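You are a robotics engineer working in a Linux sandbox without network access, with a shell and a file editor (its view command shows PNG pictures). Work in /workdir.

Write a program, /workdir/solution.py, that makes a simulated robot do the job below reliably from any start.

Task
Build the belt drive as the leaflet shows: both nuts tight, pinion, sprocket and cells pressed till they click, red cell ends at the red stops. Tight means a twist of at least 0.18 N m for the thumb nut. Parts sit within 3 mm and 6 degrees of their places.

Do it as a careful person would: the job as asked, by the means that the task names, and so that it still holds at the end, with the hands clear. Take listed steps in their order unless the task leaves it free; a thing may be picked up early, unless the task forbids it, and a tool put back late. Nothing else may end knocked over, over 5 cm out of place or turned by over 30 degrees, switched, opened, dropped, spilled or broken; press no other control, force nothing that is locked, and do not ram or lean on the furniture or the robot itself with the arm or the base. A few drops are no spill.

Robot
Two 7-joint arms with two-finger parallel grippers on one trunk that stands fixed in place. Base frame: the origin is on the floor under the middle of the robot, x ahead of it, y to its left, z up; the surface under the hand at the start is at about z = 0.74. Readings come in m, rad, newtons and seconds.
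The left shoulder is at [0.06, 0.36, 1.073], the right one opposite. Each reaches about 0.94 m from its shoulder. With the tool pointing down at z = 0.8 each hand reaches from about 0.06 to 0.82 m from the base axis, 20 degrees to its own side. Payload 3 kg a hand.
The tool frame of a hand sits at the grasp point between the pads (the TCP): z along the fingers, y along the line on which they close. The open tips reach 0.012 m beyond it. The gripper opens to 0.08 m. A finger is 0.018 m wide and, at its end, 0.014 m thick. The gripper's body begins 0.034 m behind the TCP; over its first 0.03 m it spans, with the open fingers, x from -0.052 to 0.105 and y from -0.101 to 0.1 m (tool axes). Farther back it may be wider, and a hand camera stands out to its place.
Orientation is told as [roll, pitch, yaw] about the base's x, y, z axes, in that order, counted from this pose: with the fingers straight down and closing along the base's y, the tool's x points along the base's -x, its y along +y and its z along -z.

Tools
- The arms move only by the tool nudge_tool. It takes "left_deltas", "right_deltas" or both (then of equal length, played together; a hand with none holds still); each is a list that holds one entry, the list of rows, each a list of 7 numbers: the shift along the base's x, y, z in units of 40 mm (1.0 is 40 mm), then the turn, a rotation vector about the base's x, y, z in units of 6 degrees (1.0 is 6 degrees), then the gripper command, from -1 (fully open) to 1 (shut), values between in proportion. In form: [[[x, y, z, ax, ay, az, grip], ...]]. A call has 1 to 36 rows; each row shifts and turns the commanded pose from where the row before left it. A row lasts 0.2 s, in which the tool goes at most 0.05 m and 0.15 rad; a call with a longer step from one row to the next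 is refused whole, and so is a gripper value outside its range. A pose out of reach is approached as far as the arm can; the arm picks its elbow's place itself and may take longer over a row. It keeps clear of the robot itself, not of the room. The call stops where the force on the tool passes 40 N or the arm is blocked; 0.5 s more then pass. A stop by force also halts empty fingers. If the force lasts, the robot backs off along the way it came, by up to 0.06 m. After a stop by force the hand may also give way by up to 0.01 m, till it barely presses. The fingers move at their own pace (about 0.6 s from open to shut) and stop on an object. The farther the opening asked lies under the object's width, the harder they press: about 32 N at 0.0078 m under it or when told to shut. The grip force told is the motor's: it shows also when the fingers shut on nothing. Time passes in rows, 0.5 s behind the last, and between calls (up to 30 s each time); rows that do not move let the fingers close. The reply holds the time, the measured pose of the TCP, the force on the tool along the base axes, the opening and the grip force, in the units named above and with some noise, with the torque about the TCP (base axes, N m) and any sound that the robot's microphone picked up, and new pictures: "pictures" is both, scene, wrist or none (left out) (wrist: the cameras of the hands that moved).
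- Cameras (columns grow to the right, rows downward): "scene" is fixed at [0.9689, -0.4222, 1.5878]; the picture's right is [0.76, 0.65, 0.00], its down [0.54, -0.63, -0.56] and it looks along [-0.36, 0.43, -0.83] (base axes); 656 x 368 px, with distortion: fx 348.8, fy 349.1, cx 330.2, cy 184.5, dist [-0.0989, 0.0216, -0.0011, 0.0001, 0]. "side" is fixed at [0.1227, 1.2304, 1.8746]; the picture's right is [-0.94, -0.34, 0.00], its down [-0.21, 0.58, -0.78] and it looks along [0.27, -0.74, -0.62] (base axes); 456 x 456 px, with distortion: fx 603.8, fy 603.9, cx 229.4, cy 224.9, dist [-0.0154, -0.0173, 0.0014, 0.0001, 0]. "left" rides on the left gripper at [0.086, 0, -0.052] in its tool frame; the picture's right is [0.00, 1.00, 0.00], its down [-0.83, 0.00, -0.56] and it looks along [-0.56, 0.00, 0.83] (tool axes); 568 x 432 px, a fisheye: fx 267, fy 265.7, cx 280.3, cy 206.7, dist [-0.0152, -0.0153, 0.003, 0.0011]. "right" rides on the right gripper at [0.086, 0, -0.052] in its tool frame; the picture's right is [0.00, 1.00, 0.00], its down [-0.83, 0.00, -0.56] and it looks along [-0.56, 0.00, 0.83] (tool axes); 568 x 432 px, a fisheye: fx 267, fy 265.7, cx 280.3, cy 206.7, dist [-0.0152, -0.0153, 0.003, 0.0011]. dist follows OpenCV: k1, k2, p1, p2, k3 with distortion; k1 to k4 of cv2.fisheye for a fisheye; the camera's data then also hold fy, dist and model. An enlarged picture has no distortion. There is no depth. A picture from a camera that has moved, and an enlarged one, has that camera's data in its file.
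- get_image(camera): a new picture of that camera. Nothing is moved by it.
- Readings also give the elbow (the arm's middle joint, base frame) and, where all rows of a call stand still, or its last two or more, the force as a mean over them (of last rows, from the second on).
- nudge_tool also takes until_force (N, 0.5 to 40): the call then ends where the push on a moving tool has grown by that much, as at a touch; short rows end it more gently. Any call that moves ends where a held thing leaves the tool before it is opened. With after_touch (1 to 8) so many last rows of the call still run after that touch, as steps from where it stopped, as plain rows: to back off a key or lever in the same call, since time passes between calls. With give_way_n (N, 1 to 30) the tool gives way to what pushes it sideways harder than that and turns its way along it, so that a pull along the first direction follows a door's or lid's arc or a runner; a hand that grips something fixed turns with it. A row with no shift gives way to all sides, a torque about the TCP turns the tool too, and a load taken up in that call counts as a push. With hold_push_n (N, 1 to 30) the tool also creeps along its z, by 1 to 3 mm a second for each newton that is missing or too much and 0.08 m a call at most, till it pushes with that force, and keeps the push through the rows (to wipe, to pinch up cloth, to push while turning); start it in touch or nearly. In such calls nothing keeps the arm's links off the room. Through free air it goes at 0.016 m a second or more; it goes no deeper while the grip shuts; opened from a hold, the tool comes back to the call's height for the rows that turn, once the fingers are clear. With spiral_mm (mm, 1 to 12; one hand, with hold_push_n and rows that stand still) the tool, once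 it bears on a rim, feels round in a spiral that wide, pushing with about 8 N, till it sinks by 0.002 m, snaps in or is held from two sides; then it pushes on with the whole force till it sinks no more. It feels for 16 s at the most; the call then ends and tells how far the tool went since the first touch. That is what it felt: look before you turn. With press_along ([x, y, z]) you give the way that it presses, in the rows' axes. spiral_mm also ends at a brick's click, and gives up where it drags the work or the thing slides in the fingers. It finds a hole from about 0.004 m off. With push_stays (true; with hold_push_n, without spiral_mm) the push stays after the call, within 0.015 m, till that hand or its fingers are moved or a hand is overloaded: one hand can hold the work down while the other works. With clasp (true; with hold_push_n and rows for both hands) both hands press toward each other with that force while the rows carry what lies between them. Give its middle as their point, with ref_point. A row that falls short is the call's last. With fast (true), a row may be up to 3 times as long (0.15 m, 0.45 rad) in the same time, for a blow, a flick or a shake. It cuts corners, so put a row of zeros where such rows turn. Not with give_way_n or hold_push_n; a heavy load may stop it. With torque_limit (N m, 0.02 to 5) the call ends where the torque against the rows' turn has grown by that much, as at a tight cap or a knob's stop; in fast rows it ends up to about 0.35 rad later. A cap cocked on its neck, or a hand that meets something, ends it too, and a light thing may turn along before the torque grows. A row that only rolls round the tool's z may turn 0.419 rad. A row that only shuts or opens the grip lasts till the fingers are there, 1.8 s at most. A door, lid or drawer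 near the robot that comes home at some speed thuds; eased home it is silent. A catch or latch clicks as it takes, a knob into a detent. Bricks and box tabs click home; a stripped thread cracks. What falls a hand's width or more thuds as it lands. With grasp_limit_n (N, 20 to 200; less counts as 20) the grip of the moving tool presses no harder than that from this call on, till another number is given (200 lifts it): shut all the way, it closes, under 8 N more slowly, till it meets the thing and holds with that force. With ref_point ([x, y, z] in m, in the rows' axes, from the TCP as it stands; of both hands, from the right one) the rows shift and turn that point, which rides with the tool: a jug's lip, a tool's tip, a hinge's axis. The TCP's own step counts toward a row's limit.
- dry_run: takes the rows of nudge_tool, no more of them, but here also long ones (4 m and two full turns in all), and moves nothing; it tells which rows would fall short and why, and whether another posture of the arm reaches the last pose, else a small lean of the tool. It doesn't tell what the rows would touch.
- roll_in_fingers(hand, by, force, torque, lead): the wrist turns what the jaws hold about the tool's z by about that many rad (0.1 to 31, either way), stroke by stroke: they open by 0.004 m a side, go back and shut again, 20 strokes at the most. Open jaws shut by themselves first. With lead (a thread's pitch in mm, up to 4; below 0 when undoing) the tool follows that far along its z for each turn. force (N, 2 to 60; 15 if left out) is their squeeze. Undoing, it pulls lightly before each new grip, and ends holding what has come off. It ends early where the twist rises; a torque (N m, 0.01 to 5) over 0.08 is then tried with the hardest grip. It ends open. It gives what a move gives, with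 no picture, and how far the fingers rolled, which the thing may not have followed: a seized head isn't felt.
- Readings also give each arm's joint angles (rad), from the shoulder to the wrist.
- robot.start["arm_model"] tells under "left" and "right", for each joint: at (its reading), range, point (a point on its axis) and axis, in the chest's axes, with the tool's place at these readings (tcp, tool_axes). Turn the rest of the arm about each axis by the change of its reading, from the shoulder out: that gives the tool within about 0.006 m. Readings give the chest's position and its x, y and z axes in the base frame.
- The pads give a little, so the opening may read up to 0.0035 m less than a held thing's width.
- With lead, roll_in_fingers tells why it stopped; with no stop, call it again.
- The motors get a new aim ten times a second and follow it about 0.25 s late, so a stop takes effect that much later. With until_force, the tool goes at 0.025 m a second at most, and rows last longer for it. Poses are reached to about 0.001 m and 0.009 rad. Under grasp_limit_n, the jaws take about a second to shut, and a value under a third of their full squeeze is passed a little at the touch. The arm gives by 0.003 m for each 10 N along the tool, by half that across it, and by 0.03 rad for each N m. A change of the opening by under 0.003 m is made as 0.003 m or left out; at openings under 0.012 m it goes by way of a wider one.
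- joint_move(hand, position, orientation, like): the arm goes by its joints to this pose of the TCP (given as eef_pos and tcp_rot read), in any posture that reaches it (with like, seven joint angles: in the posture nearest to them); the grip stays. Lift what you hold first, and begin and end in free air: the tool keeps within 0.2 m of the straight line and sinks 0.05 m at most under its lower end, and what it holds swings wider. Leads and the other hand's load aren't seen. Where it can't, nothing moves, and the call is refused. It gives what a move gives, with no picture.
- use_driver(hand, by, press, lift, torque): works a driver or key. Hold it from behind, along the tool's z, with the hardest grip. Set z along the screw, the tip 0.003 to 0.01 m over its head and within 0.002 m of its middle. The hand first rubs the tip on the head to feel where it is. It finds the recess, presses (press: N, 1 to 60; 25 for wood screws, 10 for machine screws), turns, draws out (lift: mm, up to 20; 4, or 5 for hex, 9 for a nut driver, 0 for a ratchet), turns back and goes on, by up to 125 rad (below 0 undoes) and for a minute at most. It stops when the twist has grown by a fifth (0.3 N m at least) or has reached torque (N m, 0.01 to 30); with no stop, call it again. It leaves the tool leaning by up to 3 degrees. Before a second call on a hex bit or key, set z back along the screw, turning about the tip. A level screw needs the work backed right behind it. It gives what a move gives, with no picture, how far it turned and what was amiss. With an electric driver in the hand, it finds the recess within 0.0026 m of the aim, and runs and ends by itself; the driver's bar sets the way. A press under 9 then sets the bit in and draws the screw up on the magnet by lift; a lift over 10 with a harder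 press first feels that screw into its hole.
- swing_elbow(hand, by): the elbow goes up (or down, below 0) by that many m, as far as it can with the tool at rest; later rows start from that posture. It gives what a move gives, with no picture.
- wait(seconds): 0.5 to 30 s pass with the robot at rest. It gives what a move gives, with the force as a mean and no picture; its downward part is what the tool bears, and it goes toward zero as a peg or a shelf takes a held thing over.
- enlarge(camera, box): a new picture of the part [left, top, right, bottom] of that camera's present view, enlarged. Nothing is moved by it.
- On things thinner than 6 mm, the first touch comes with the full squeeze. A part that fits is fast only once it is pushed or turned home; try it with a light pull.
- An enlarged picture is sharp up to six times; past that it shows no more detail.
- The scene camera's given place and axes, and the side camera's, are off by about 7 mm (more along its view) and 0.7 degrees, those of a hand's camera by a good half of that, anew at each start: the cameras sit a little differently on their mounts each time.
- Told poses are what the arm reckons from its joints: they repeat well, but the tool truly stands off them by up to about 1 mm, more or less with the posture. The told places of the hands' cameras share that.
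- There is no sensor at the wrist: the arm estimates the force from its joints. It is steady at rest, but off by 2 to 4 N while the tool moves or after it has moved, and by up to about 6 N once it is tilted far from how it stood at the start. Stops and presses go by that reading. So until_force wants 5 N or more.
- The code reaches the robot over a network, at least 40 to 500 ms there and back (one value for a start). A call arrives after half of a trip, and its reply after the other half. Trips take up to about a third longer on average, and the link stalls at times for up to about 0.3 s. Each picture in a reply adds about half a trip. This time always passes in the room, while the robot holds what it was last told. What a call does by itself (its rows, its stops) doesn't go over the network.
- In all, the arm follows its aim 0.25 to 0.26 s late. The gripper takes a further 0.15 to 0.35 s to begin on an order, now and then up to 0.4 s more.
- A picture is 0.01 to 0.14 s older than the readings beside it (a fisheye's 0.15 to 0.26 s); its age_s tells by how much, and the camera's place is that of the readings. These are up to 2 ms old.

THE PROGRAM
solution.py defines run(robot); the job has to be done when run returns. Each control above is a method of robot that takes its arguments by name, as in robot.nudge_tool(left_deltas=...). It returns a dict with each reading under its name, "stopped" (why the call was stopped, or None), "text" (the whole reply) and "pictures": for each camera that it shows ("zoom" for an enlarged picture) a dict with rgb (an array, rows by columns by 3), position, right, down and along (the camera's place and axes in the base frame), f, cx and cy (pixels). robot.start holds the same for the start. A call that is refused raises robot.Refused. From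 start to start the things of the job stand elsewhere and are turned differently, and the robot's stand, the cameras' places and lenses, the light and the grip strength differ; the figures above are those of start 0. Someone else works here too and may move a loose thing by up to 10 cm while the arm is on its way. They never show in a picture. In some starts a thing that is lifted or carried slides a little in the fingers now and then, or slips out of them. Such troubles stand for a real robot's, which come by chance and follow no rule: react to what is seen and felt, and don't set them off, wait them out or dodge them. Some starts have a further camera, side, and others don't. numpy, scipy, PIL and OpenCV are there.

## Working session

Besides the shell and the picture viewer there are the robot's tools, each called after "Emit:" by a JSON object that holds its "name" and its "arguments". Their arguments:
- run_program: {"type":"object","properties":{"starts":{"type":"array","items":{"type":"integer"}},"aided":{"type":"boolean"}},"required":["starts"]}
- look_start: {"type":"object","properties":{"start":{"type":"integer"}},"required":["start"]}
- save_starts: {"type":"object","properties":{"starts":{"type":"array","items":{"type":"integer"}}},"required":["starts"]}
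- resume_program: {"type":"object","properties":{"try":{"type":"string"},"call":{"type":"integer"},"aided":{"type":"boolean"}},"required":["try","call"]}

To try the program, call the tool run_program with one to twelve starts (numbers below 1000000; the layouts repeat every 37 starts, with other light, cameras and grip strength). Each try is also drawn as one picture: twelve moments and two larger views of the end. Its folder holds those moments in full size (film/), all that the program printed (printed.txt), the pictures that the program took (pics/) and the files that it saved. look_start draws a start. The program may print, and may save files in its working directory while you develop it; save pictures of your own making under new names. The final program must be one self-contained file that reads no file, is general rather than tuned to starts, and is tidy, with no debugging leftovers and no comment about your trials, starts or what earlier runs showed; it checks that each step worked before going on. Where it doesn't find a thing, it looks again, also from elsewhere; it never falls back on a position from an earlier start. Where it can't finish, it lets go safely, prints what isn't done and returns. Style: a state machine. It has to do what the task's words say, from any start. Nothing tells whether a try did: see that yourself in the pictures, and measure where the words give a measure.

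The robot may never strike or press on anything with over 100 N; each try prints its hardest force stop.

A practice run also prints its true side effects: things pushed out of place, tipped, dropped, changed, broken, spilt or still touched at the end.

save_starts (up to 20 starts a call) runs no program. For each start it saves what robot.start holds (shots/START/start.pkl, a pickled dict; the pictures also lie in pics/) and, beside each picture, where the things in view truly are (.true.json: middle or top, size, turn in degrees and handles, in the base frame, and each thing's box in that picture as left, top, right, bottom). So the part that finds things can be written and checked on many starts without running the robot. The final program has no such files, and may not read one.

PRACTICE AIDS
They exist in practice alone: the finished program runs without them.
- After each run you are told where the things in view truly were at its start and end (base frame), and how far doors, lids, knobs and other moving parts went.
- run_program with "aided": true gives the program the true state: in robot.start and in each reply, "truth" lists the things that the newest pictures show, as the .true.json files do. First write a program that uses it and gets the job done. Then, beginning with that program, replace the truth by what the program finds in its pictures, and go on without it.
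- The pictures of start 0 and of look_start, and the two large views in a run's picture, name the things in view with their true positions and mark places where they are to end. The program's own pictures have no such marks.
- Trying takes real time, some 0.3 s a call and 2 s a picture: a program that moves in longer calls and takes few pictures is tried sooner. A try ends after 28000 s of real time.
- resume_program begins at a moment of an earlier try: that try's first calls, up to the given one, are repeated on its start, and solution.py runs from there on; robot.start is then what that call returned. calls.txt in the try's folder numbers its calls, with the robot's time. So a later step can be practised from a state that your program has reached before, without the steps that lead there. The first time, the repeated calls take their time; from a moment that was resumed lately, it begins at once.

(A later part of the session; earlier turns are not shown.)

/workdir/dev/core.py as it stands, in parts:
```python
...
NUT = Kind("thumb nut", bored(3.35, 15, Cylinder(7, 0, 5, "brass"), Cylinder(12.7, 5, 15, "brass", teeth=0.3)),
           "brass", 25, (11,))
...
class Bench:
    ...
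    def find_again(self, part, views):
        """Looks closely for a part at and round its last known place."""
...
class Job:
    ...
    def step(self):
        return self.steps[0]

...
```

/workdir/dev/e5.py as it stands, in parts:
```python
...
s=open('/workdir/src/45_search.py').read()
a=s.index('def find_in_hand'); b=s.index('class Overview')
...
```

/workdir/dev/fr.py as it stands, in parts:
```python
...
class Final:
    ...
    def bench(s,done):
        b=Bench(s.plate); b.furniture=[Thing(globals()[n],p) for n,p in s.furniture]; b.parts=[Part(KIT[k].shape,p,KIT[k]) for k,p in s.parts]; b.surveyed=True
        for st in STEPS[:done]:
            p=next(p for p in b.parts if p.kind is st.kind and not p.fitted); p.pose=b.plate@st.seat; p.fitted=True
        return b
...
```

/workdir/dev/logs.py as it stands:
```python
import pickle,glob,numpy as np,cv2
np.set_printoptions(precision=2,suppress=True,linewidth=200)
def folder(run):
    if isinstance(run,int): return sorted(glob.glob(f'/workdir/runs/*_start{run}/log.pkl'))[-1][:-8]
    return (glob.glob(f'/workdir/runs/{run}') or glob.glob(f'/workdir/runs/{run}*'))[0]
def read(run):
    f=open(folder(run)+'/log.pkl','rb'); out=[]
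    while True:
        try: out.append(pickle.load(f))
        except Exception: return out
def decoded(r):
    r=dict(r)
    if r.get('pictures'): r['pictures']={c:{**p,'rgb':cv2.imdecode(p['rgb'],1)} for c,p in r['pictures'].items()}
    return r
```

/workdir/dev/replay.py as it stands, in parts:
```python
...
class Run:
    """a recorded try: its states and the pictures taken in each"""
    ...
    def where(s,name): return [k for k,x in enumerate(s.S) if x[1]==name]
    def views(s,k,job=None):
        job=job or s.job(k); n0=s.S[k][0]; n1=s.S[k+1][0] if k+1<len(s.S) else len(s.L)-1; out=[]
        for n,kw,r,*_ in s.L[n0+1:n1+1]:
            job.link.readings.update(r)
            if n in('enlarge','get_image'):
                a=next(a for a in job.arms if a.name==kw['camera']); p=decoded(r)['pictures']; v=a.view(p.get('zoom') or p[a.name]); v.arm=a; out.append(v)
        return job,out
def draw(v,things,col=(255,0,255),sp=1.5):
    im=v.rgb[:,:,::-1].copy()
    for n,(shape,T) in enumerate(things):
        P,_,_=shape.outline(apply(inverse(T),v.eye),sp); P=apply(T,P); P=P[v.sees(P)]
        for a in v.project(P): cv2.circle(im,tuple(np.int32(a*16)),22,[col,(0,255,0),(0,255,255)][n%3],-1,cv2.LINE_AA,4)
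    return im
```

```bash
cd /workdir; cat src/30_camera.py src/40_fit.py src/53_relief.py; cat dev/ed.py
```

```text
# ---------------------------------------------------------------------------- pictures

# Colours, as the logarithms of red/green, blue/green and green less those of the work
# board: their mean, their spread, and how common they are.  Glare has entries of its own.
PALETTE = [
    ("board", (-0.02, 0.01, -0.25), (0.045, 0.05, 0.45), 3.0),
    ("table", (0.24, -0.18, 0.3), (0.05, 0.07, 0.7), 3.0),
    ("table", (0.29, -0.35, 0.3), (0.05, 0.07, 0.6), 0.4),
    ("white", (0.11, 0.05, 0.65), (0.035, 0.05, 0.4), 0.5),
    ("white", (0.06, 0.09, 1.1), (0.04, 0.06, 0.2), 0.2),
    ("black", (0.10, 0.06, -1.2), (0.04, 0.05, 0.6), 0.5),
    ("yellow", (0.36, -1.45, 0.2), (0.10, 0.35, 0.7), 1.0),
    ("yellow", (0.18, -0.75, 1.0), (0.10, 0.22, 0.25), 0.3),
    ("blue", (-0.5, 0.72, -0.3), (0.25, 0.15, 0.7), 1.0),
    ("red", (1.3, -0.22, -0.6), (0.35, 0.15, 0.7), 1.0),
    ("green", (-0.13, -0.17, -1.0), (0.08, 0.06, 0.45), 0.5),
]
COLOURS = ["board", "table", "white", "black", "yellow", "blue", "red", "green"]
CHANNELS = {name: index for index, name in enumerate(COLOURS)}
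CHANNELS.update(brass=CHANNELS["yellow"], wood=CHANNELS["table"], steel=CHANNELS["white"])
EDGE_DIRECTIONS = 8


def colour_odds(rgb, board_colour):
    """For each colour the chance that a pixel shows it; white in deep shade may look black."""
    logs = np.log(rgb + 6) - np.log(board_colour + 6).astype(np.float32)
    tones = (logs[..., 0] - logs[..., 1], logs[..., 2] - logs[..., 1], logs[..., 1])
    odds = np.zeros((len(COLOURS), *rgb.shape[:2]), np.float32)
    for name, mean, spread, share in PALETTE:
        distance = sum(((tone - m) / s) ** 2 for tone, m, s in zip(tones, mean, spread))
        odds[CHANNELS[name]] += share / math.prod(spread) * (1 + distance / 6) ** -4.5
    odds /= odds.sum(0) + 0.03
    odds[CHANNELS["white"]] += 0.8 * odds[CHANNELS["black"]]
    return list(odds)


def edge_strengths(rgb):
    """For each direction, how surely an edge runs across it near a pixel."""
    dx, dy = (cv2.Sobel(rgb, cv2.CV_32F, *order, scale=1 / 8) for order in ((1, 0), (0, 1)))
    xx, xy, yy = (dx * dx).sum(2), (dx * dy).sum(2), (dy * dy).sum(2)
    strength = np.clip(np.sqrt((xx + yy) * 120 / (rgb.mean(2) + 30)) / 8 - 0.3, 0, 1)
    direction = np.arctan2(2 * xy, xx - yy) / 2
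    return [cv2.blur(cv2.dilate(strength * np.cos(direction - angle) ** 8, np.ones((3, 3))), (3, 3))
            for angle in np.linspace(0, math.pi, EDGE_DIRECTIONS, endpoint=False, dtype=np.float32)]


class View:
    """One picture of a hand camera, with all that is needed to project into it."""

    def __init__(self, picture, camera, tool, opening, load=None):
        self.rgb = np.asarray(picture["rgb"])
        self.camera, self.tool, self.hand = camera, tool, hand_shape(round(opening))
        self.loads = [Thing(load.shape, tool @ load.pose)] if load else []
        self.focal = np.array([picture["f"], picture.get("fy", picture["f"])])
        self.centre = np.array([picture["cx"], picture["cy"]])
        self.fisheye = picture["dist"] if picture.get("model") == "fisheye" else None
        self.size = np.array(self.rgb.shape[1::-1])
        self.shrink = 3 if self.fisheye is None else 1

    @property
    def pose(self):
        return self.tool @ self.camera.mount

    @property
    def eye(self):
        return self.pose[:3, 3]

    def from_the_hand(self):
        """The same picture in the tool's frame, for looking at the load."""
        view = copy.copy(self)
        view.tool, view.loads = pose(), []
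        return view

    def lens(self, points):
        """Pixels of points that are given in the camera's frame."""
        if self.fisheye is None:
            return self.centre + self.focal * points[..., :2] / np.maximum(points[..., 2:], 1e-3)
        radius = np.hypot(points[..., 0], points[..., 1]) + 1e-9
        angle = np.minimum(np.arctan2(radius, points[..., 2]), 1.5)
        bent = angle * np.polyval([*self.fisheye[::-1], 1], angle * angle)
        return self.centre + self.focal * points[..., :2] * (bent / radius)[..., None]

    def project(self, points):
        return self.lens(apply(inverse(self.pose), points))

    def pixels_per_mm(self, point):
        local = apply(inverse(self.pose), point)
        return self.focal[0] / (local[2] if self.fisheye is None else np.linalg.norm(local))

    def contains(self, pixels, border=4):
        inside = ((pixels > border) & (pixels < self.size - 1 - border)).all(-1)
        if self.fisheye is None:
            return inside
        return inside & (np.linalg.norm(pixels - self.size / 2, axis=-1) < 0.485 * self.size[0] - border)

    def sees(self, points, others=()):
        """Which points are in the picture and hidden neither by the hand nor by other things."""
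        seen, eye = self.contains(self.project(points)), self.eye
        screens = [(Thing(self.hand, self.tool), -1.0), *((load, -2.0) for load in self.loads)]
        for screen, slack in screens + [(thing, 0.3) for thing in others]:
            shape, place = screen.shape, screen.pose
            local_eye, local = apply(inverse(place), eye), apply(inverse(place), points)
            rays, towards = unit(local - local_eye), shape.middle - local_eye
            close = seen & (towards @ towards - (rays @ towards) ** 2 < (shape.reach + 2) ** 2)
            if close.any():
                seen[close] = ~shape.hides(local_eye, local[close], slack)
        return seen

    @property
    def small(self):
        """The picture, at a coarser scale if it is enlarged."""
        return cv2.resize(self.rgb, None, fx=1 / self.shrink, fy=1 / self.shrink, interpolation=cv2.INTER_AREA)

    def features(self):
        """Colour odds and edge strengths of the small picture, from 0 to 255."""
        smooth = cv2.GaussianBlur(self.small.astype(np.float32), (0, 0), 0.7)
        return (255 * np.array(colour_odds(smooth, self.camera.board_colour) + edge_strengths(smooth))).astype(np.uint8)

    def feature_index(self, pixels):
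        """Where pixels lie in one flattened channel of the features."""
        columns, rows = np.rint((pixels + 0.5) / self.shrink - 0.5).astype(np.int32).T
        return rows * self.features.shape[2] + columns


def against_white(view, points):
    """The view for finding white things on a white face, which is given by its points in sight, 1 mm apart.

    On that face only what stands out from its surroundings counts as white, thin dark lines aside.
    """
    def square(side):
        return np.ones((2 * round(side * scale / 2) + 1,) * 2)

    def smooth(image, sigma):
        return cv2.GaussianBlur(image, (0, 0), sigma * scale)

    scale = np.median([view.pixels_per_mm(point) for point in points[::100]]) / view.shrink
    face = np.zeros(view.features.shape[1:], np.float32)
    face.flat[view.feature_index(view.project(points))] = 1
    inner = cv2.erode(cv2.dilate(face, square(2)), square(5.5))
    shade = np.log(cv2.morphologyEx(view.small.mean(2, dtype=np.float32), cv2.MORPH_CLOSE, square(3.5)) + 10)
    contrast = inner * (shade - smooth(shade * inner, 4) / (smooth(inner, 4) + 1e-6))
    edges = edge_strengths(np.dstack([160 * np.exp(contrast)] * 3))
    view, on_face = copy.copy(view), cv2.dilate(face, square(8)) > 0
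    view.features = features = view.features.copy()
    white, black = features[CHANNELS["white"]], features[CHANNELS["black"]]
    white -= np.minimum(white, black) * (cv2.dilate(face, square(30)) > 0)
    white[on_face] = 255 * np.clip(smooth(abs(contrast), 1) / 0.06 - 0.3, 0, 1)[on_face]
    features[len(COLOURS):, on_face] = 255 * np.array(edges)[:, on_face]
    return view


@functools.lru_cache(maxsize=8)
def blurred(view, sigma):
    return cv2.GaussianBlur(view.rgb.astype(np.float32), (0, 0), sigma)


def sample(image, pixels):
    """Interpolates an image at a two-dimensional array of pixels."""
    return cv2.remap(image, pixels.astype(np.float32), None, cv2.INTER_LINEAR, borderMode=cv2.BORDER_REPLICATE)


@dataclass
class Camera:
    """What is learnt about one hand camera: how it really sits, and its colour cast."""
    mount: np.ndarray
    board_colour: np.ndarray


def guess_board_colour(picture):
    """The work board's colour in a camera, judged by the white gripper at the foot of its picture."""
    white = np.median(np.asarray(picture["rgb"])[-32:-7, 200:370], axis=(0, 1)) + 6
    return white / white[1] * (79, 92, 91) - 6


# ------------------------------------------------------------------- fitting by edges

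def nearest_edges(view, pixels, normals, window, ramp):
    """Looks along each normal for the nearest strong edge; gives its offset and its contrast.

    A row of teeth is averaged along its length and so becomes one edge, `ramp` pixels soft.
    """
    fine = max(0.5, window / 7)
    step = np.maximum(fine, ramp / 2.5)[:, None]
    steps = np.arange(-13, 14)
    tangents = normals[:, ::-1] * (-1, 1)
    line = pixels[:, None] + (step * steps)[..., None] * normals[:, None]
    image = blurred(view, 2.0 ** round(math.log2(0.8 * fine)))
    breadth = np.maximum(2.5 * fine, 1.3 * ramp)[:, None]
    profile = np.mean([sample(image, line + (k * breadth * tangents)[:, None]) for k in np.linspace(-1, 1, 7)], axis=0)
    rise = profile[:, 4:] + profile[:, 3:-1] - profile[:, 1:-3] - profile[:, :-4]
    contrast = np.linalg.norm(rise, axis=2) / 2 * np.sqrt(120 / (profile[:, 2:-2].mean(2) + 30))
    before, here, after = contrast[:, :-2], contrast[:, 1:-1], contrast[:, 2:]
    offsets = step * steps[3:-3]
    nearness = np.exp(-0.5 * (offsets / np.maximum(0.6 * window, ramp)[:, None]) ** 2)
    merit = np.minimum(here, 45) * nearness * ((here >= before) & (here > after))
    best = (np.arange(len(pixels)), merit.argmax(1))
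    bend = np.minimum(before[best] - 2 * here[best] + after[best], -1e-6)
    offset = offsets[best] + step[:, 0] * np.clip((before[best] - after[best]) / (2 * bend), -0.5, 0.5)
    return offset, here[best] * (merit[best] > 0)


@dataclass
class Fit:
    pose: np.ndarray
    support: float
    correction: np.ndarray


def fit_edges(shape, start, views, doubt, windows, others=(), axes=np.eye(3), mount_doubt=(0,) * 6,
              size_doubt=0.0, spacing=1.5):
    """Moves a shape until its edges lie on those of the pictures.

    `doubt` tells how far the shape may be shifted along and turned about `axes`, and
    `mount_doubt` the same for the camera on its mount.  `windows` are the distances, in
    millimetres, within which edges are sought in each round.  The support of the result is
    the share of the visible outline that lies on an edge.
    """
    spread = np.array([*doubt, *mount_doubt, size_doubt], float)
    free = np.flatnonzero(spread)
    pivot = apply(start, shape.middle)

    def placed(state):
        rotation = turn(axes @ state[3:6])
        return pose(pivot + axes @ state[:3] + rotation @ (start[:3, 3] - pivot), rotation @ start[:3, :3])

    def mount(state):
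        return pose(state[6:9], turn(state[9:12]))

    def projected(view, state, points):
        grown = shape.middle + (points - shape.middle) * (1 + state[12])
        return view.lens(apply(inverse(view.pose @ mount(state)) @ placed(state), grown))

    state, support = np.zeros(13), 0.0
    for window in windows:
        rows = []
        for view in views:
            place = placed(state)
            scale = view.pixels_per_mm(apply(place, shape.middle))
            points, tangents, teeth = shape.outline(apply(inverse(place), view.eye), max(spacing, 3 / scale))
            seen = view.sees(apply(place, points), others)
            if seen.sum() < 6:
                continue
            points, tangents, teeth = points[seen], tangents[seen], teeth[seen]
            pixels = projected(view, state, points)
            normals = unit(projected(view, state, points + 0.05 * tangents) - pixels)[:, ::-1] * (-1, 1)
            reach = max(window * scale, 1.5)
            offset, contrast = nearest_edges(view, pixels, normals, reach, 1.2 * teeth * scale)
            slopes = [((projected(view, state + 1e-4 * np.eye(13)[k], points) - pixels) * normals).sum(1) / 1e-4
                      for k in free]
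            noise = np.sqrt(0.3 ** 2 + (0.1 * scale) ** 2 + (0.3 * teeth * scale) ** 2)
            rows.append(np.column_stack([offset, contrast, noise, np.hypot(noise, 0.25 * reach), *slopes]))
        if not rows:
            return Fit(start, 0.0, pose())
        table = np.vstack(rows)
        offset, contrast, noise, tolerance = table[:, :4].T
        slopes, trust, change = table[:, 4:], np.clip((contrast - 5) / 15, 0, 1), np.zeros(len(free))
        for _ in range(5):
            weight = 0.3 * trust / (1 + ((offset - slopes @ change) / tolerance) ** 2) / noise ** 2
            normal = slopes.T @ (slopes * weight[:, None]) + np.diag(spread[free] ** -2.0)
            change = np.linalg.solve(normal, slopes.T @ (weight * offset) - state[free] / spread[free] ** 2)
        state[free] += change
        support = float(np.mean(trust * (abs(offset - slopes @ change) < 2.5 * noise)))
    return Fit(placed(state), support, mount(state))


# ---------------------------------------------------------------------------- clearances

MARGINS = (1, 2, 4, 12)
# How wide a berth the fingers and the gripper's body give to things, and the body's berth below.
TIGHT, FAIR, ROOMY = (1, 2, 1), (1, 4, 3), (4, 12, 6)
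BODY_POINTS = np.vstack([solid.surface(5) for solid in HAND_BODY])


@functools.lru_cache(maxsize=32)
def finger_points(opening):
    points = np.vstack([solid.surface(2.5) for solid in fingers(opening)])
    return points[(points[:, 2] > -9) | (abs(points[:, 1]) > opening / 2 + 13)]


@functools.lru_cache(maxsize=48)
def stamp(shape, place):
    """The corner of a thing's footprint and its heights there, widened by each of the margins."""
    place = np.frombuffer(place).reshape(4, 4)
    points, teeth = apply(place, shape.points), max(solid.teeth for solid in shape.solids)
    low, high = points.min(0).astype(int) - MARGINS[-1] - 3, points.max(0).astype(int) + MARGINS[-1] + 3
    cells, sky = grid(np.arange(low[0], high[0]), np.arange(low[1], high[1]), [low[2]]), 1e5
    eye = (low + high) / 2 * (1, 1, 0) + (sky + low[2]) * Z
    shares = shape.entries(apply(inverse(place), eye), apply(inverse(place), cells.reshape(-1, 3)), -0.3 - teeth).min(0)
    heights = (low[2] + sky * (1 - np.minimum(shares, 1.005)) - 0.3 - teeth).reshape(cells.shape[:2]).astype(np.float32)
    return low[:2], np.array([cv2.dilate(heights, cv2.getStructuringElement(cv2.MORPH_ELLIPSE, (2 * margin + 1,) * 2))
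                              for margin in MARGINS])


class Relief:
    """The height of everything on the table, for keeping the hand clear of it."""
    CORNER, SIZE = np.array([150, -750]), np.array([1000, 1500])

    def __init__(self, things, table):
        self.heights = np.full((len(MARGINS), *self.SIZE), table, np.float32)
        for thing in things:
            corner, heights = stamp(thing.shape, thing.pose.tobytes())
            (i, j), (a, b) = np.maximum(corner - self.CORNER, 0), np.maximum(self.CORNER - corner, 0)
            area = self.heights[:, i:i + heights.shape[1] - a, j:j + heights.shape[2] - b]
            np.maximum(area, heights[:, a:a + area.shape[1], b:b + area.shape[2]], out=area)

    def gaps(self, frames, points, margin):
        """For each frame, how far points that are fixed in it could sink before they touch something."""
        frames = frames.astype(np.float32)
        placed = frames[:, :3, :3] @ points.T.astype(np.float32) + frames[:, :3, 3:]
        i, j = (np.clip(placed[:, k] - self.CORNER[k] + 0.5, 0, self.SIZE[k] - 1).astype(np.int32) for k in (0, 1))
        return (placed[:, 2] - self.heights[MARGINS.index(margin)][i, j]).min(1)

    def clearance(self, tools, opening, berth):
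        """How far the hand could sink from each pose."""
        return np.minimum(self.gaps(tools, finger_points(round(opening)), berth[0]) - 0.6,
                          self.gaps(tools, BODY_POINTS, berth[1]) - berth[2])


def sub(f,a,b):
    f='/workdir/src/'+f; import glob; f=glob.glob(f+'*')[0]
    s=open(f).read(); assert s.count(a)==1,(f,a,s.count(a)); open(f,'w').write(s.replace(a,b))
```

```bash
cd /workdir; for s in 259 261 262 264 265 267; do echo "== $s"; grep -E "DROP thumb|seen thumb|FAILED tighten|Done.*nut" runs/029_start$s/spy.txt | cut -c1-130 | head -16; done
```

```text
== 259
      seen thumb nut 0.95 at (110.5,218.8,-3.5) tilt 0.0 moved (-0.0,0.9,0.8)
 DROP thumb nut from (15.2,62.6,114.2) w0 to (38.0,180.5,-5.0) t0 (-16.2,46.5,7.0) t180
      seen thumb nut 0.94 at (37.8,180.8,-3.7) tilt 0.0 moved (0.2,0.9,0.6)
Done: tighten the first nut.
      seen thumb nut 0.79 at (-15.7,47.0,7.2) tilt 180.0 moved (-0.2,0.7,-0.0)
      seen thumb nut 0.78 at (-15.8,47.2,7.5) tilt 180.0 moved (-0.1,0.1,-2.7)
      seen thumb nut 0.73 at (-16.0,-15.5,3.0) tilt 0.0 moved (0.0,0.2,-4.3)
 DROP thumb nut from (-16.0,-15.4,87.2) w0 to (24.9,86.5,68.0) t0 (-16.3,-16.5,7.0) t180
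      seen thumb nut 0.80 at (-16.6,-15.9,7.6) tilt 180.0 moved (0.1,0.3,-0.1)
      seen thumb nut 0.73 at (-16.5,-16.0,7.7) tilt 180.0 moved (0.0,-0.1,-2.5)
      seen thumb nut 0.77 at (-15.4,46.5,7.3) tilt 180.0 moved (0.5,0.8,-0.1)
      seen thumb nut 0.74 at (-15.6,46.6,8.0) tilt 180.0 moved (-0.3,0.2,-2.2)
      seen thumb nut 0.80 at (-13.4,-9.9,8.3) tilt 180.0 moved (0.9,0.4,0.7)
      seen thumb nut 0.74 at (-13.8,-9.9,7.4) tilt 180.0 moved (-0.4,-0.1,-0.1)
      seen thumb nut 0.76 at (-13.8,54.3,7.7) tilt 180.0 moved (-0.1,0.1,0.5)
      seen thumb nut 0.80 at (-13.7,54.5,7.8) tilt 180.0 moved (0.1,0.2,0.3)
== 261
      seen thumb nut 0.91 at (11.6,178.1,-4.1) tilt 0.0 moved (0.4,0.8,0.0)
Done: tighten the first nut.
      seen thumb nut 0.96 at (163.6,197.4,-3.8) tilt 0.0 moved (-0.1,1.4,0.3)
 DROP thumb nut from (47.2,-37.2,124.2) w0 to (26.1,88.5,68.0) t0 (82.1,-41.5,0.0) t158
      seen thumb nut 0.79 at (81.2,-41.5,-4.3) tilt 22.5 moved (1.1,-0.1,-2.6)
      seen thumb nut 0.83 at (-180.1,-159.4,-17.9) tilt 0.0 moved (-0.8,0.3,-4.4)
Done, but not felt to be fast: tighten the second nut.
== 262
      seen thumb nut 0.95 at (30.6,210.3,-3.5) tilt 0.0 moved (-0.3,1.3,0.8)
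 DROP thumb nut from (26.1,87.4,103.9) w0 to (166.5,167.7,-5.0) t0 (-15.6,86.9,7.0) t180
      seen thumb nut 0.95 at (165.4,167.7,-4.1) tilt 0.0 moved (-0.3,-0.5,-0.1)
Done: tighten the first nut.
      seen thumb nut 0.81 at (-17.2,86.4,3.2) tilt 0.0 moved (-0.2,1.1,0.7)
      seen thumb nut 0.81 at (-17.2,86.5,7.5) tilt 180.0 moved (0.0,0.0,-0.0)
      seen thumb nut 0.81 at (-17.5,86.4,7.4) tilt 180.0 moved (-0.3,-0.0,-0.1)
      seen thumb nut 0.80 at (-17.9,23.5,7.5) tilt 180.0 moved (-1.8,0.1,-2.8)
      seen thumb nut 0.71 at (-16.6,-6.2,3.5) tilt 0.0 moved (0.8,0.6,2.1)
      seen thumb nut 0.73 at (-16.3,-6.2,7.8) tilt 180.0 moved (0.3,0.1,0.3)
      seen thumb nut 0.76 at (-17.8,-6.3,7.3) tilt 180.0 moved (-1.5,-0.2,-2.9)
      seen thumb nut 0.74 at (-16.3,-5.9,7.8) tilt 180.0 moved (1.6,1.0,0.3)
      seen thumb nut 0.76 at (-17.6,-6.4,7.3) tilt 180.0 moved (-1.2,-0.5,-2.9)
      seen thumb nut 0.40 at (11.1,-5.6,45.0) tilt 90.0 moved (2.2,-0.5,-7.8)
      seen thumb nut 0.48 at (7.4,-4.7,44.0) tilt 78.1 moved (-2.8,2.9,-3.3)
FAILED tighten the second nut (26.4,87.9,68.0) t0 (-611.5,216.6,-708.0) t0
== 264
      seen thumb nut 0.93 at (175.3,109.0,-9.6) tilt 47.4 moved (-0.7,1.3,-0.2)
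      seen thumb nut 0.93 at (-82.2,158.6,-3.7) tilt 0.0 moved (-2.7,-1.2,0.8)
 DROP thumb nut from (26.4,88.2,103.7) w0 to (2.9,128.8,-5.0) t180 (174.8,217.1,-10.0) t54
      seen thumb nut 0.81 at (2.8,128.7,-4.5) tilt 180.0 moved (-0.5,1.3,-1.7)
      seen thumb nut 0.87 at (174.6,217.7,-8.8) tilt 53.8 moved (-0.8,1.5,-0.0)
      seen thumb nut 0.91 at (-30.0,197.0,-3.9) tilt 0.0 moved (-1.0,0.4,0.0)
Done: tighten the first nut.
      seen thumb nut 0.80 at (2.5,129.0,-4.1) tilt 180.0 moved (-0.3,0.3,0.4)
      seen thumb nut 0.82 at (-49.4,128.6,-8.8) tilt 0.0 moved (0.1,0.7,-4.8)
 DROP thumb nut from (-37.7,23.6,98.8) w0 to (5.1,6.8,7.0) t0 (25.0,88.9,68.0) t0
      seen thumb nut 0.77 at (5.8,6.5,8.0) tilt 0.0 moved (0.4,0.6,0.6)
      seen thumb nut 0.78 at (5.9,6.3,8.0) tilt 0.0 moved (0.9,-0.1,0.4)
FAILED tighten the second nut (5.1,6.8,7.0) t0 (25.0,88.9,68.0) t0
== 265
      seen thumb nut 0.95 at (44.3,183.1,-3.6) tilt 0.0 moved (0.1,0.3,0.4)
 DROP thumb nut from (46.6,73.8,115.6) w0 to (36.2,166.8,-5.0) t180 (147.3,200.6,-5.0) t0
      seen thumb nut 0.82 at (36.2,167.3,-8.5) tilt 0.0 moved (1.1,0.8,-4.1)
Done, but not felt to be fast: tighten the first nut.
      seen thumb nut 0.97 at (146.8,201.2,-3.4) tilt 0.0 moved (-0.2,0.4,0.9)
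 DROP thumb nut from (130.6,167.5,101.1) w0 to (26.1,88.9,68.0) t180 (134.2,171.7,-5.0) t0
      seen thumb nut 0.90 at (133.8,171.6,-4.1) tilt 0.0 moved (-0.6,1.2,0.1)
Done: tighten the second nut.
== 267
      seen thumb nut 0.94 at (28.8,230.0,-3.6) tilt 0.0 moved (-0.3,0.3,0.5)
 DROP thumb nut from (1.6,101.4,114.2) w0 to (158.7,187.7,-5.0) t0 (-6.2,135.5,-5.0) t180
      seen thumb nut 0.79 at (-6.2,136.3,-4.5) tilt 180.0 moved (0.3,1.7,-1.6)
      seen thumb nut 0.94 at (159.1,188.4,-3.7) tilt 0.0 moved (1.3,0.5,0.4)
Done: tighten the first nut.
      seen thumb nut 0.78 at (-5.8,136.6,-3.9) tilt 180.0 moved (0.4,0.4,0.6)
      seen thumb nut 0.79 at (-69.9,134.7,-8.8) tilt 0.0 moved (-0.3,0.1,-4.8)
      seen thumb nut 0.77 at (-69.7,134.6,-8.6) tilt 0.0 moved (0.3,-0.2,-4.1)
      seen thumb nut 0.82 at (-70.0,135.0,-8.4) tilt 0.0 moved (-0.3,0.4,-3.9)
 DROP thumb nut from (-57.6,67.6,92.7) w0 to (24.9,88.5,68.0) t0 (-160.1,103.2,-11.0) t40
      seen thumb nut 0.90 at (-159.8,103.7,-10.6) tilt 39.7 moved (-0.3,0.1,0.2)
Done: tighten the second nut.
```

```bash
cd /workdir/dev; cat mont.py; cat > t_inv.py <<'E'
from replay import *
ims=[]
for run,which in (('029_start265',0),('029_start264',None),('029_start259',None)):
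    R=Run(run)
    ks=[k for k in R.where('inspect') if R.job(k).step.kind is NUT]
    k=ks[{'029_start265':1,'029_start264':4,'029_start259':2}[run]]
    job,vs=R.views(k); s=job.bench.find_again(job.plan.part,vs)
    print(run,s.score,T_(s.pose))
    for v in vs:
        ims.append(cv2.resize(v.rgb[:,:,::-1],(330,330))); ims.append(cv2.resize(draw(v,[(NUT.shape,s.pose)]),(330,330)))
cv2.imwrite('/tmp/a.png',np.vstack([np.hstack(ims[i:i+4]) for i in range(0,12,4)]))
E
python3 t_inv.py
```

```text
import sys,cv2,numpy as np
def mont(files,cols,size,out,flip=False,label=True):
    ims=[]
    for f in files:
        i=cv2.imread(f) if isinstance(f,str) else f
        if flip: i=i[::-1,::-1]
        s=size/max(i.shape[:2]); i=cv2.resize(i,None,fx=s,fy=s,interpolation=cv2.INTER_AREA if s<1 else cv2.INTER_CUBIC)
        if label and isinstance(f,str): cv2.putText(i,f.split('/')[-1][:-4],(3,14),0,0.5,(0,255,0),1)
        ims.append(i)
    H=max(i.shape[0] for i in ims); W=max(i.shape[1] for i in ims)
    rows=-(-len(ims)//cols); M=np.zeros((rows*H,cols*W,3),np.uint8)
    for k,i in enumerate(ims): M[k//cols*H:k//cols*H+i.shape[0],k%cols*W:k%cols*W+i.shape[1]]=i
    cv2.imwrite(out,M)
if __name__=='__main__':
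    mont(sys.argv[4:],int(sys.argv[2]),int(sys.argv[3]),sys.argv[1])
029_start265 0.8235750981658072 3.017394151388573e-17
029_start264 0.9087185934637878 4.852555435703566e-17
029_start259 0.7882685014666349 180.0
```

View /tmp/a.png

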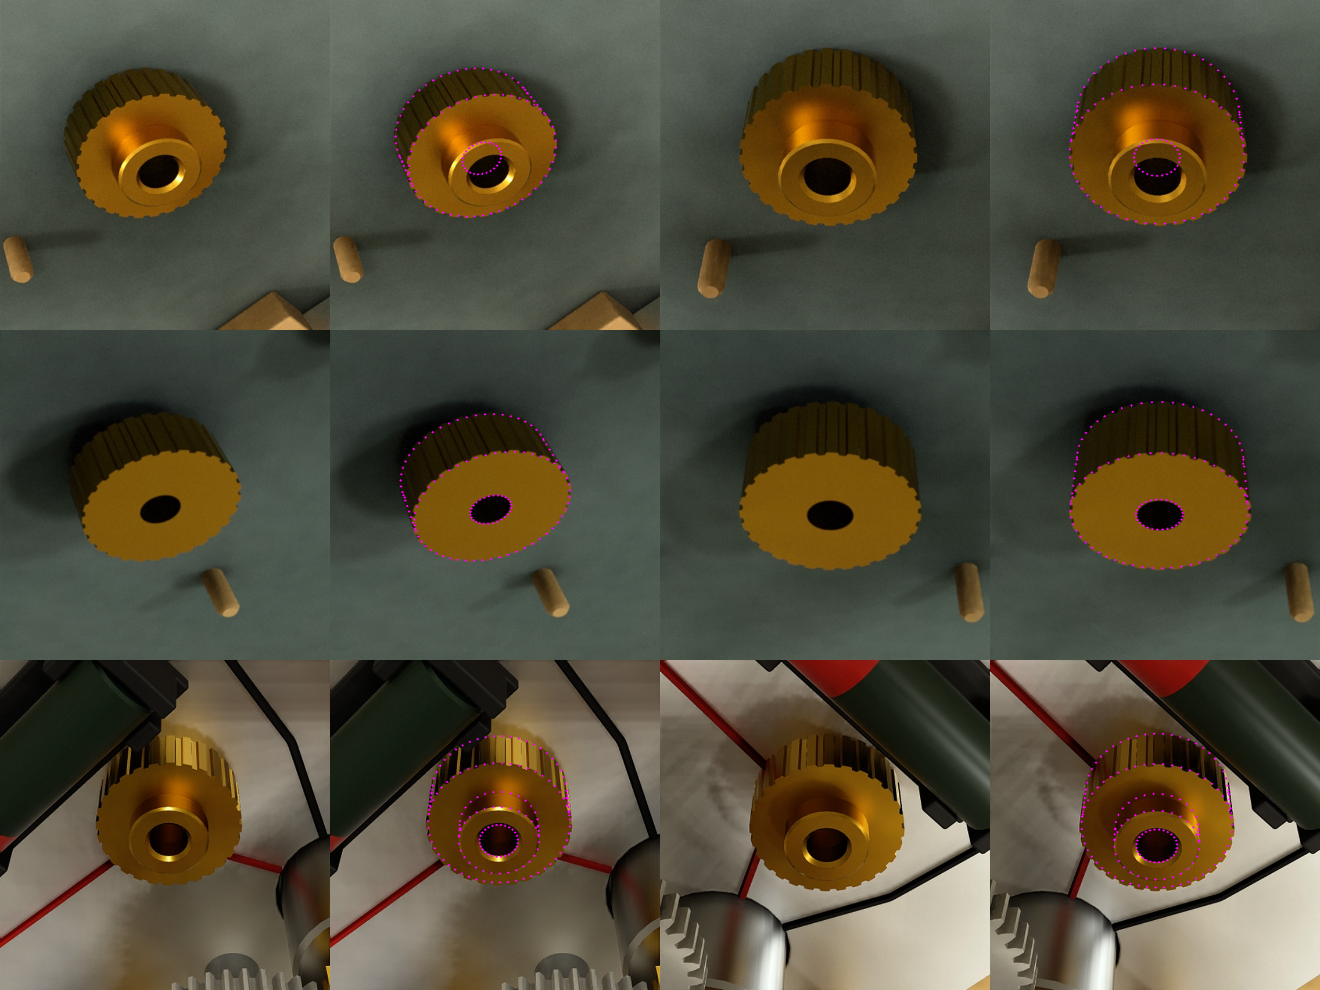

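```bash
cd /workdir; cat src/00_head.py src/10_geometry.py | grep -v '^$' | sed -n 1,135p; cat dev/bench.py dev/smoke.py
```

```text
"""Builds the belt drive of the leaflet with a two-armed robot.
The hand cameras are calibrated on the drive plate, and every part is found by fitting
its known shape to the pictures.  A state machine then takes the leaflet's steps in
order: find a part, plan a grasp, pick it up, measure it in the hand, fit it, press or
tighten it, and check the result.  Lengths are in millimetres, angles in radians.
"""
import contextlib
import copy
import functools
import itertools
import math
import re
from dataclasses import dataclass, replace
import cv2
import numpy as np
from scipy import ndimage
from scipy.spatial.transform import Rotation
# --------------------------------------------------------------------------- geometry
DEG = math.pi / 180
X, Y, Z = np.eye(3)
def unit(v):
    return v / np.maximum(np.linalg.norm(v, axis=-1, keepdims=True), 1e-12)
def turn(vector):
    """The rotation matrix of a rotation vector."""
    return cv2.Rodrigues(np.asarray(vector, float))[0]
def rotation_vector(matrix):
    return Rotation.from_matrix(matrix).as_rotvec()
def angle_between(a, b):
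    return math.atan2(np.linalg.norm(np.cross(a, b)), np.dot(a, b))
def swing(a, b):
    """The smallest rotation that takes direction a to direction b."""
    axis = np.cross(a, b)
    if np.linalg.norm(axis) < 1e-9:
        axis = np.cross(a, X if abs(a[0]) < 0.9 else Y)
    return turn(unit(axis) * angle_between(a, b))
def pose(position=(0, 0, 0), rotation=np.eye(3)):
    matrix = np.eye(4)
    matrix[:3, :3], matrix[:3, 3] = rotation, position
    return matrix
def inverse(matrix):
    return pose(-matrix[:3, 3] @ matrix[:3, :3], matrix[:3, :3].T)
def shifted(matrix, shift):
    return pose(matrix[:3, 3] + shift, matrix[:3, :3])
def turned_about(point, rotation):
    return pose(point - rotation @ point, rotation)
def apply(matrix, points):
    return np.asarray(points, float) @ matrix[:3, :3].T + matrix[:3, 3]
def segment(start, end, spacing):
    """Points along a straight edge, and its direction at each."""
    start, span = np.asarray(start, float), np.subtract(end, start)
    count = max(1, round(np.linalg.norm(span) / spacing))
    points = start + np.outer((np.arange(count) + 0.5) / count, span)
    return points, np.tile(unit(span), (count, 1))
def circle(centre, radius, spacing):
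    """Points round a level circle, and its direction at each."""
    angles = np.linspace(0, math.tau, max(8, round(math.tau * radius / spacing)), endpoint=False)
    outward = np.c_[np.cos(angles), np.sin(angles), 0 * angles]
    return np.add(centre, radius * outward), outward[:, [1, 0, 2]] * (-1, 1, 0)
def ticks(low, high, spacing):
    return np.linspace(low, high, math.ceil((high - low) / spacing) + 1)
@dataclass(frozen=True)
class Cylinder:
    """An upright cylinder; teeth reach that far to either side of its radius."""
    radius: float
    bottom: float
    top: float
    colour: str
    x: float = 0
    y: float = 0
    teeth: float = 0
    def edges(self, eye, spacing):
        towards = eye[:2] - (self.x, self.y)
        bearing = math.atan2(towards[1], towards[0])
        spread = math.acos(min(1, self.radius / max(np.linalg.norm(towards), 1e-6)))
        for angle in (bearing - spread, bearing + spread):
            x, y = self.x + self.radius * math.cos(angle), self.y + self.radius * math.sin(angle)
            yield segment((x, y, self.bottom), (x, y, self.top), spacing)
        for z in (self.bottom, self.top):
            yield circle((self.x, self.y, z), self.radius, spacing)
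    def entry(self, eye, rays, slack):
        """How far along each ray the solid, shrunk by slack, begins (inf if missed)."""
        offset = eye[:2] - (self.x, self.y)
        a = rays[:, 0] ** 2 + rays[:, 1] ** 2 + 1e-12
        b = rays[:, :2] @ offset
        square = b * b - a * (offset @ offset - (self.radius - slack) ** 2)
        root = np.sqrt(np.maximum(square, 0))
        caps = np.subtract((self.bottom + slack, self.top - slack), eye[2]) / (rays[:, 2:] + 1e-12)
        near = np.maximum((-b - root) / a, caps.min(1))
        far = np.minimum((-b + root) / a, caps.max(1))
        return np.where((square > 0) & (far > near) & (far > 0), near, np.inf)
    def surface(self, spacing):
        radius = self.radius + self.teeth
        rings = [(radius, z) for z in ticks(self.bottom, self.top, 2 * spacing)]
        rings += [(r, z) for r in np.arange(radius - 2 * spacing, 0, -2 * spacing) for z in (self.bottom, self.top)]
        return np.vstack([circle((self.x, self.y, z), r, spacing)[0] for r, z in rings])
@dataclass(frozen=True)
class Box:
    x: tuple
    y: tuple
    z: tuple
    colour: str
    teeth: float = 0
    @property
    def bounds(self):
        return np.sort([self.x, self.y, self.z], axis=1).T.astype(float)
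    @property
    def corners(self):
        return np.array(list(itertools.product(self.x, self.y, self.z)), float)
    def edges(self, eye, spacing):
        corners = self.corners
        for index, bit in itertools.product(range(8), (1, 2, 4)):
            if not index & bit:
                yield segment(corners[index], corners[index | bit], spacing)
    def entry(self, eye, rays, slack):
        low, high = self.bounds
        first, second = (low + slack - eye) / (rays + 1e-12), (high - slack - eye) / (rays + 1e-12)
        near, far = np.minimum(first, second).max(1), np.maximum(first, second).min(1)
        return np.where((far > near) & (far > 0), near, np.inf)
    def surface(self, spacing):
        low, high = self.bounds
        grid = np.stack(np.meshgrid(*(ticks(a, b, spacing) for a, b in zip(low, high))), -1).reshape(-1, 3)
        return grid[((grid == low) | (grid == high)).any(1)]
@dataclass(frozen=True)
class Ring:
    """A circular edge on a face, such as the mouth of a bore."""
    radius: float
    z: float
    x: float = 0
    y: float = 0
    teeth: float = 0
    def edges(self, eye, spacing):
        yield circle((self.x, self.y, self.z), self.radius, spacing / 2)
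class Shape:
    """Solids and marks in a frame of their own."""
    def __init__(self, *members):
from replay import *
def bench(s):
    P,F,parts=pickle.load(open('/workdir/dev/benches.pkl','rb'))[s]; b=Bench(P); K={k.name:k for k in KIT}
    b.furniture=[Thing(LEAFLET if l else BASKET,p) for l,p in F]; b.parts=[Part(K[n].shape,p,K[n]) for n,p in parts]; b.surveyed=True
    for p in b.parts:
        if p.pose[2,2]>.99: p.pose=turned_about(p.middle,swing(p.pose[:3,2],Z))@p.pose
        if abs(p.pose[2,2])<.15: p.pose=turned_about(p.middle,swing(p.pose[:3,2],unit(p.pose[:3,2]*(1,1,0))))@p.pose
    [b.put_down(p,p.pose) for p in b.parts]; return b
def arms():
    R=Run('018_start2'); j=R.job(R.where('survey')[0]); return j.arms
def picture(b,box=(560,1000,-620,0),k=1.5,marks=()):
    h=b.relief().heights[0]; x0,x1,y0,y1=box; c=Relief.CORNER
    a=h[x0-c[0]:x1-c[0],y0-c[1]:y1-c[1]]; im=cv2.applyColorMap(np.uint8(np.clip(np.sqrt(np.maximum(a-738,0))*22,0,255)),cv2.COLORMAP_TURBO)
    im=cv2.resize(im,None,fx=k,fy=k,interpolation=cv2.INTER_NEAREST)
    for P,col in marks:
        for p in P: cv2.circle(im,(int((p[1]-y0)*k),int((p[0]-x0)*k)),0,col,-1)
    return im[::-1,::-1].copy()
import sys,os; os.makedirs('/tmp/smoke',exist_ok=True)
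from logs import *
import full; from full import *
from full import _f
s=int(sys.argv[1]); L=read('018_start2') if len(sys.argv)<3 else read(sys.argv[2])
class Sim:
    Refused=KeyError
    def __init__(s):
        s.start=decoded(L[0][2]); s.r=dict(s.start); s.job=None; s.t=0; s.minclear=[]
        s.pic={h:decoded(next(r for n,k,r,*_ in L if n=='get_image' and k['camera']==h))['pictures'][h] for h in('left','right')}
        s.zoom=decoded(next(r for n,k,r,*_ in L if n=='enlarge'))['pictures']['zoom']
    def rep(s,**k): s.r['time_s']=s.t; return {**s.r,'stopped':None,'text':'','pictures':{},**k}
    def get_image(s,camera): return s.rep(pictures={camera:s.pic[camera]})
    def enlarge(s,camera,box): return s.rep(pictures={'zoom':s.zoom})
    def roll_in_fingers(s,hand,**k):
        s.r[hand+'_eef_pos']=np.array(s.r[hand+'_eef_pos'])-(0,0,.0055); return s.rep(text="fingers rolled: 40\nstopped: torque asked for")
    def joint_move(s,**k): return s.rep()
    def wait(s,**k): s.t+=.5; return s.rep()
    def nudge_tool(s,**k):
        for h,a in zip(('left','right'),s.job.arms):
            if h+'_deltas' in k:
                rows=np.array(k[h+'_deltas'][0]); assert 1<=len(rows)<=36; s.t+=.2*len(rows)+.8
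                for r in rows:
                    assert np.linalg.norm(r[:3])*40<=50 and np.linalg.norm(r[3:6])*6*DEG<=.15 and abs(r[6])<=1,r
                    s.r[h+'_eef_pos']=np.array(s.r[h+'_eef_pos'])+r[:3]*.04
                    s.r[h+'_tcp_rot']=(Rotation.from_rotvec(r[3:6]*6*DEG)*Rotation.from_euler('xyz',s.r[h+'_tcp_rot'])).as_euler('xyz')
                    T=pose(s.r[h+'_eef_pos']*1e3,Rotation.from_euler('xyz',s.r[h+'_tcp_rot']).as_matrix()@POINTING_DOWN); st,be,ro=a.posture(T)
                    if st>718 or abs(ro)>163*DEG: print('!!! reach',_f(T[:3,3]),int(st),int(ro/DEG))
                j=list(s.r[h+'_joint angles']); j[6]=ro+a.roll_middle; s.r[h+'_joint angles']=j
                s.r[h+'_width']=(1-r[6])*.04 if r[6]<1 else s.job.plan.grasp.width/1e3-.001
        return s.rep(text='heard: snap' if k.get('hold_push_n',0)>15 else '')
def fake(owner,name,f):
    real=owner[name] if isinstance(owner,dict) else getattr(owner,name)
    def g(*a,**k):
        if not done.get(name): real(*a,**k); done[name]=1
        return f(*a,**k)
    owner.__setitem__(name,g) if isinstance(owner,dict) else setattr(owner,name,g)
done={}
Job.lose=lambda j,p:j.again(j.choose_part)
fake(Bench,'find_again',lambda b,p,v:Sighting(p.pose,.9)); fake(Bench,'find_on_seat',lambda b,st,seat,v:Sighting(seat,.9)); fake(Bench,'measure_seat',lambda b,st,v:b.plate@st.seat)
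fake(vars(full),'find_in_hand',lambda k,e,*a:Sighting(e,.9))
os.chdir('/tmp/smoke'); sim=Sim(); rec=Recorder(sim); rec.put=lambda *a:0; instrument(); job=sim.job=Job(rec)
P,F,parts=pickle.load(open('/workdir/dev/benches.pkl','rb'))[s]; b=Bench(P); K={k.name:k for k in KIT}
b.furniture=[Thing(LEAFLET if l else BASKET,p) for l,p in F]; b.parts=[Part(K[n].shape,p,K[n]) for n,p in parts]; b.surveyed=True
for p in b.parts:
    if p.pose[2,2]>.99: p.pose=turned_about(p.middle,swing(p.pose[:3,2],Z))@p.pose
[b.put_down(p,p.pose) for p in b.parts]; job.bench=b; job.pilot=Pilot(job.arms,b); job.run(job.choose_part); print(sim.t,rec.n,time.process_time())
```

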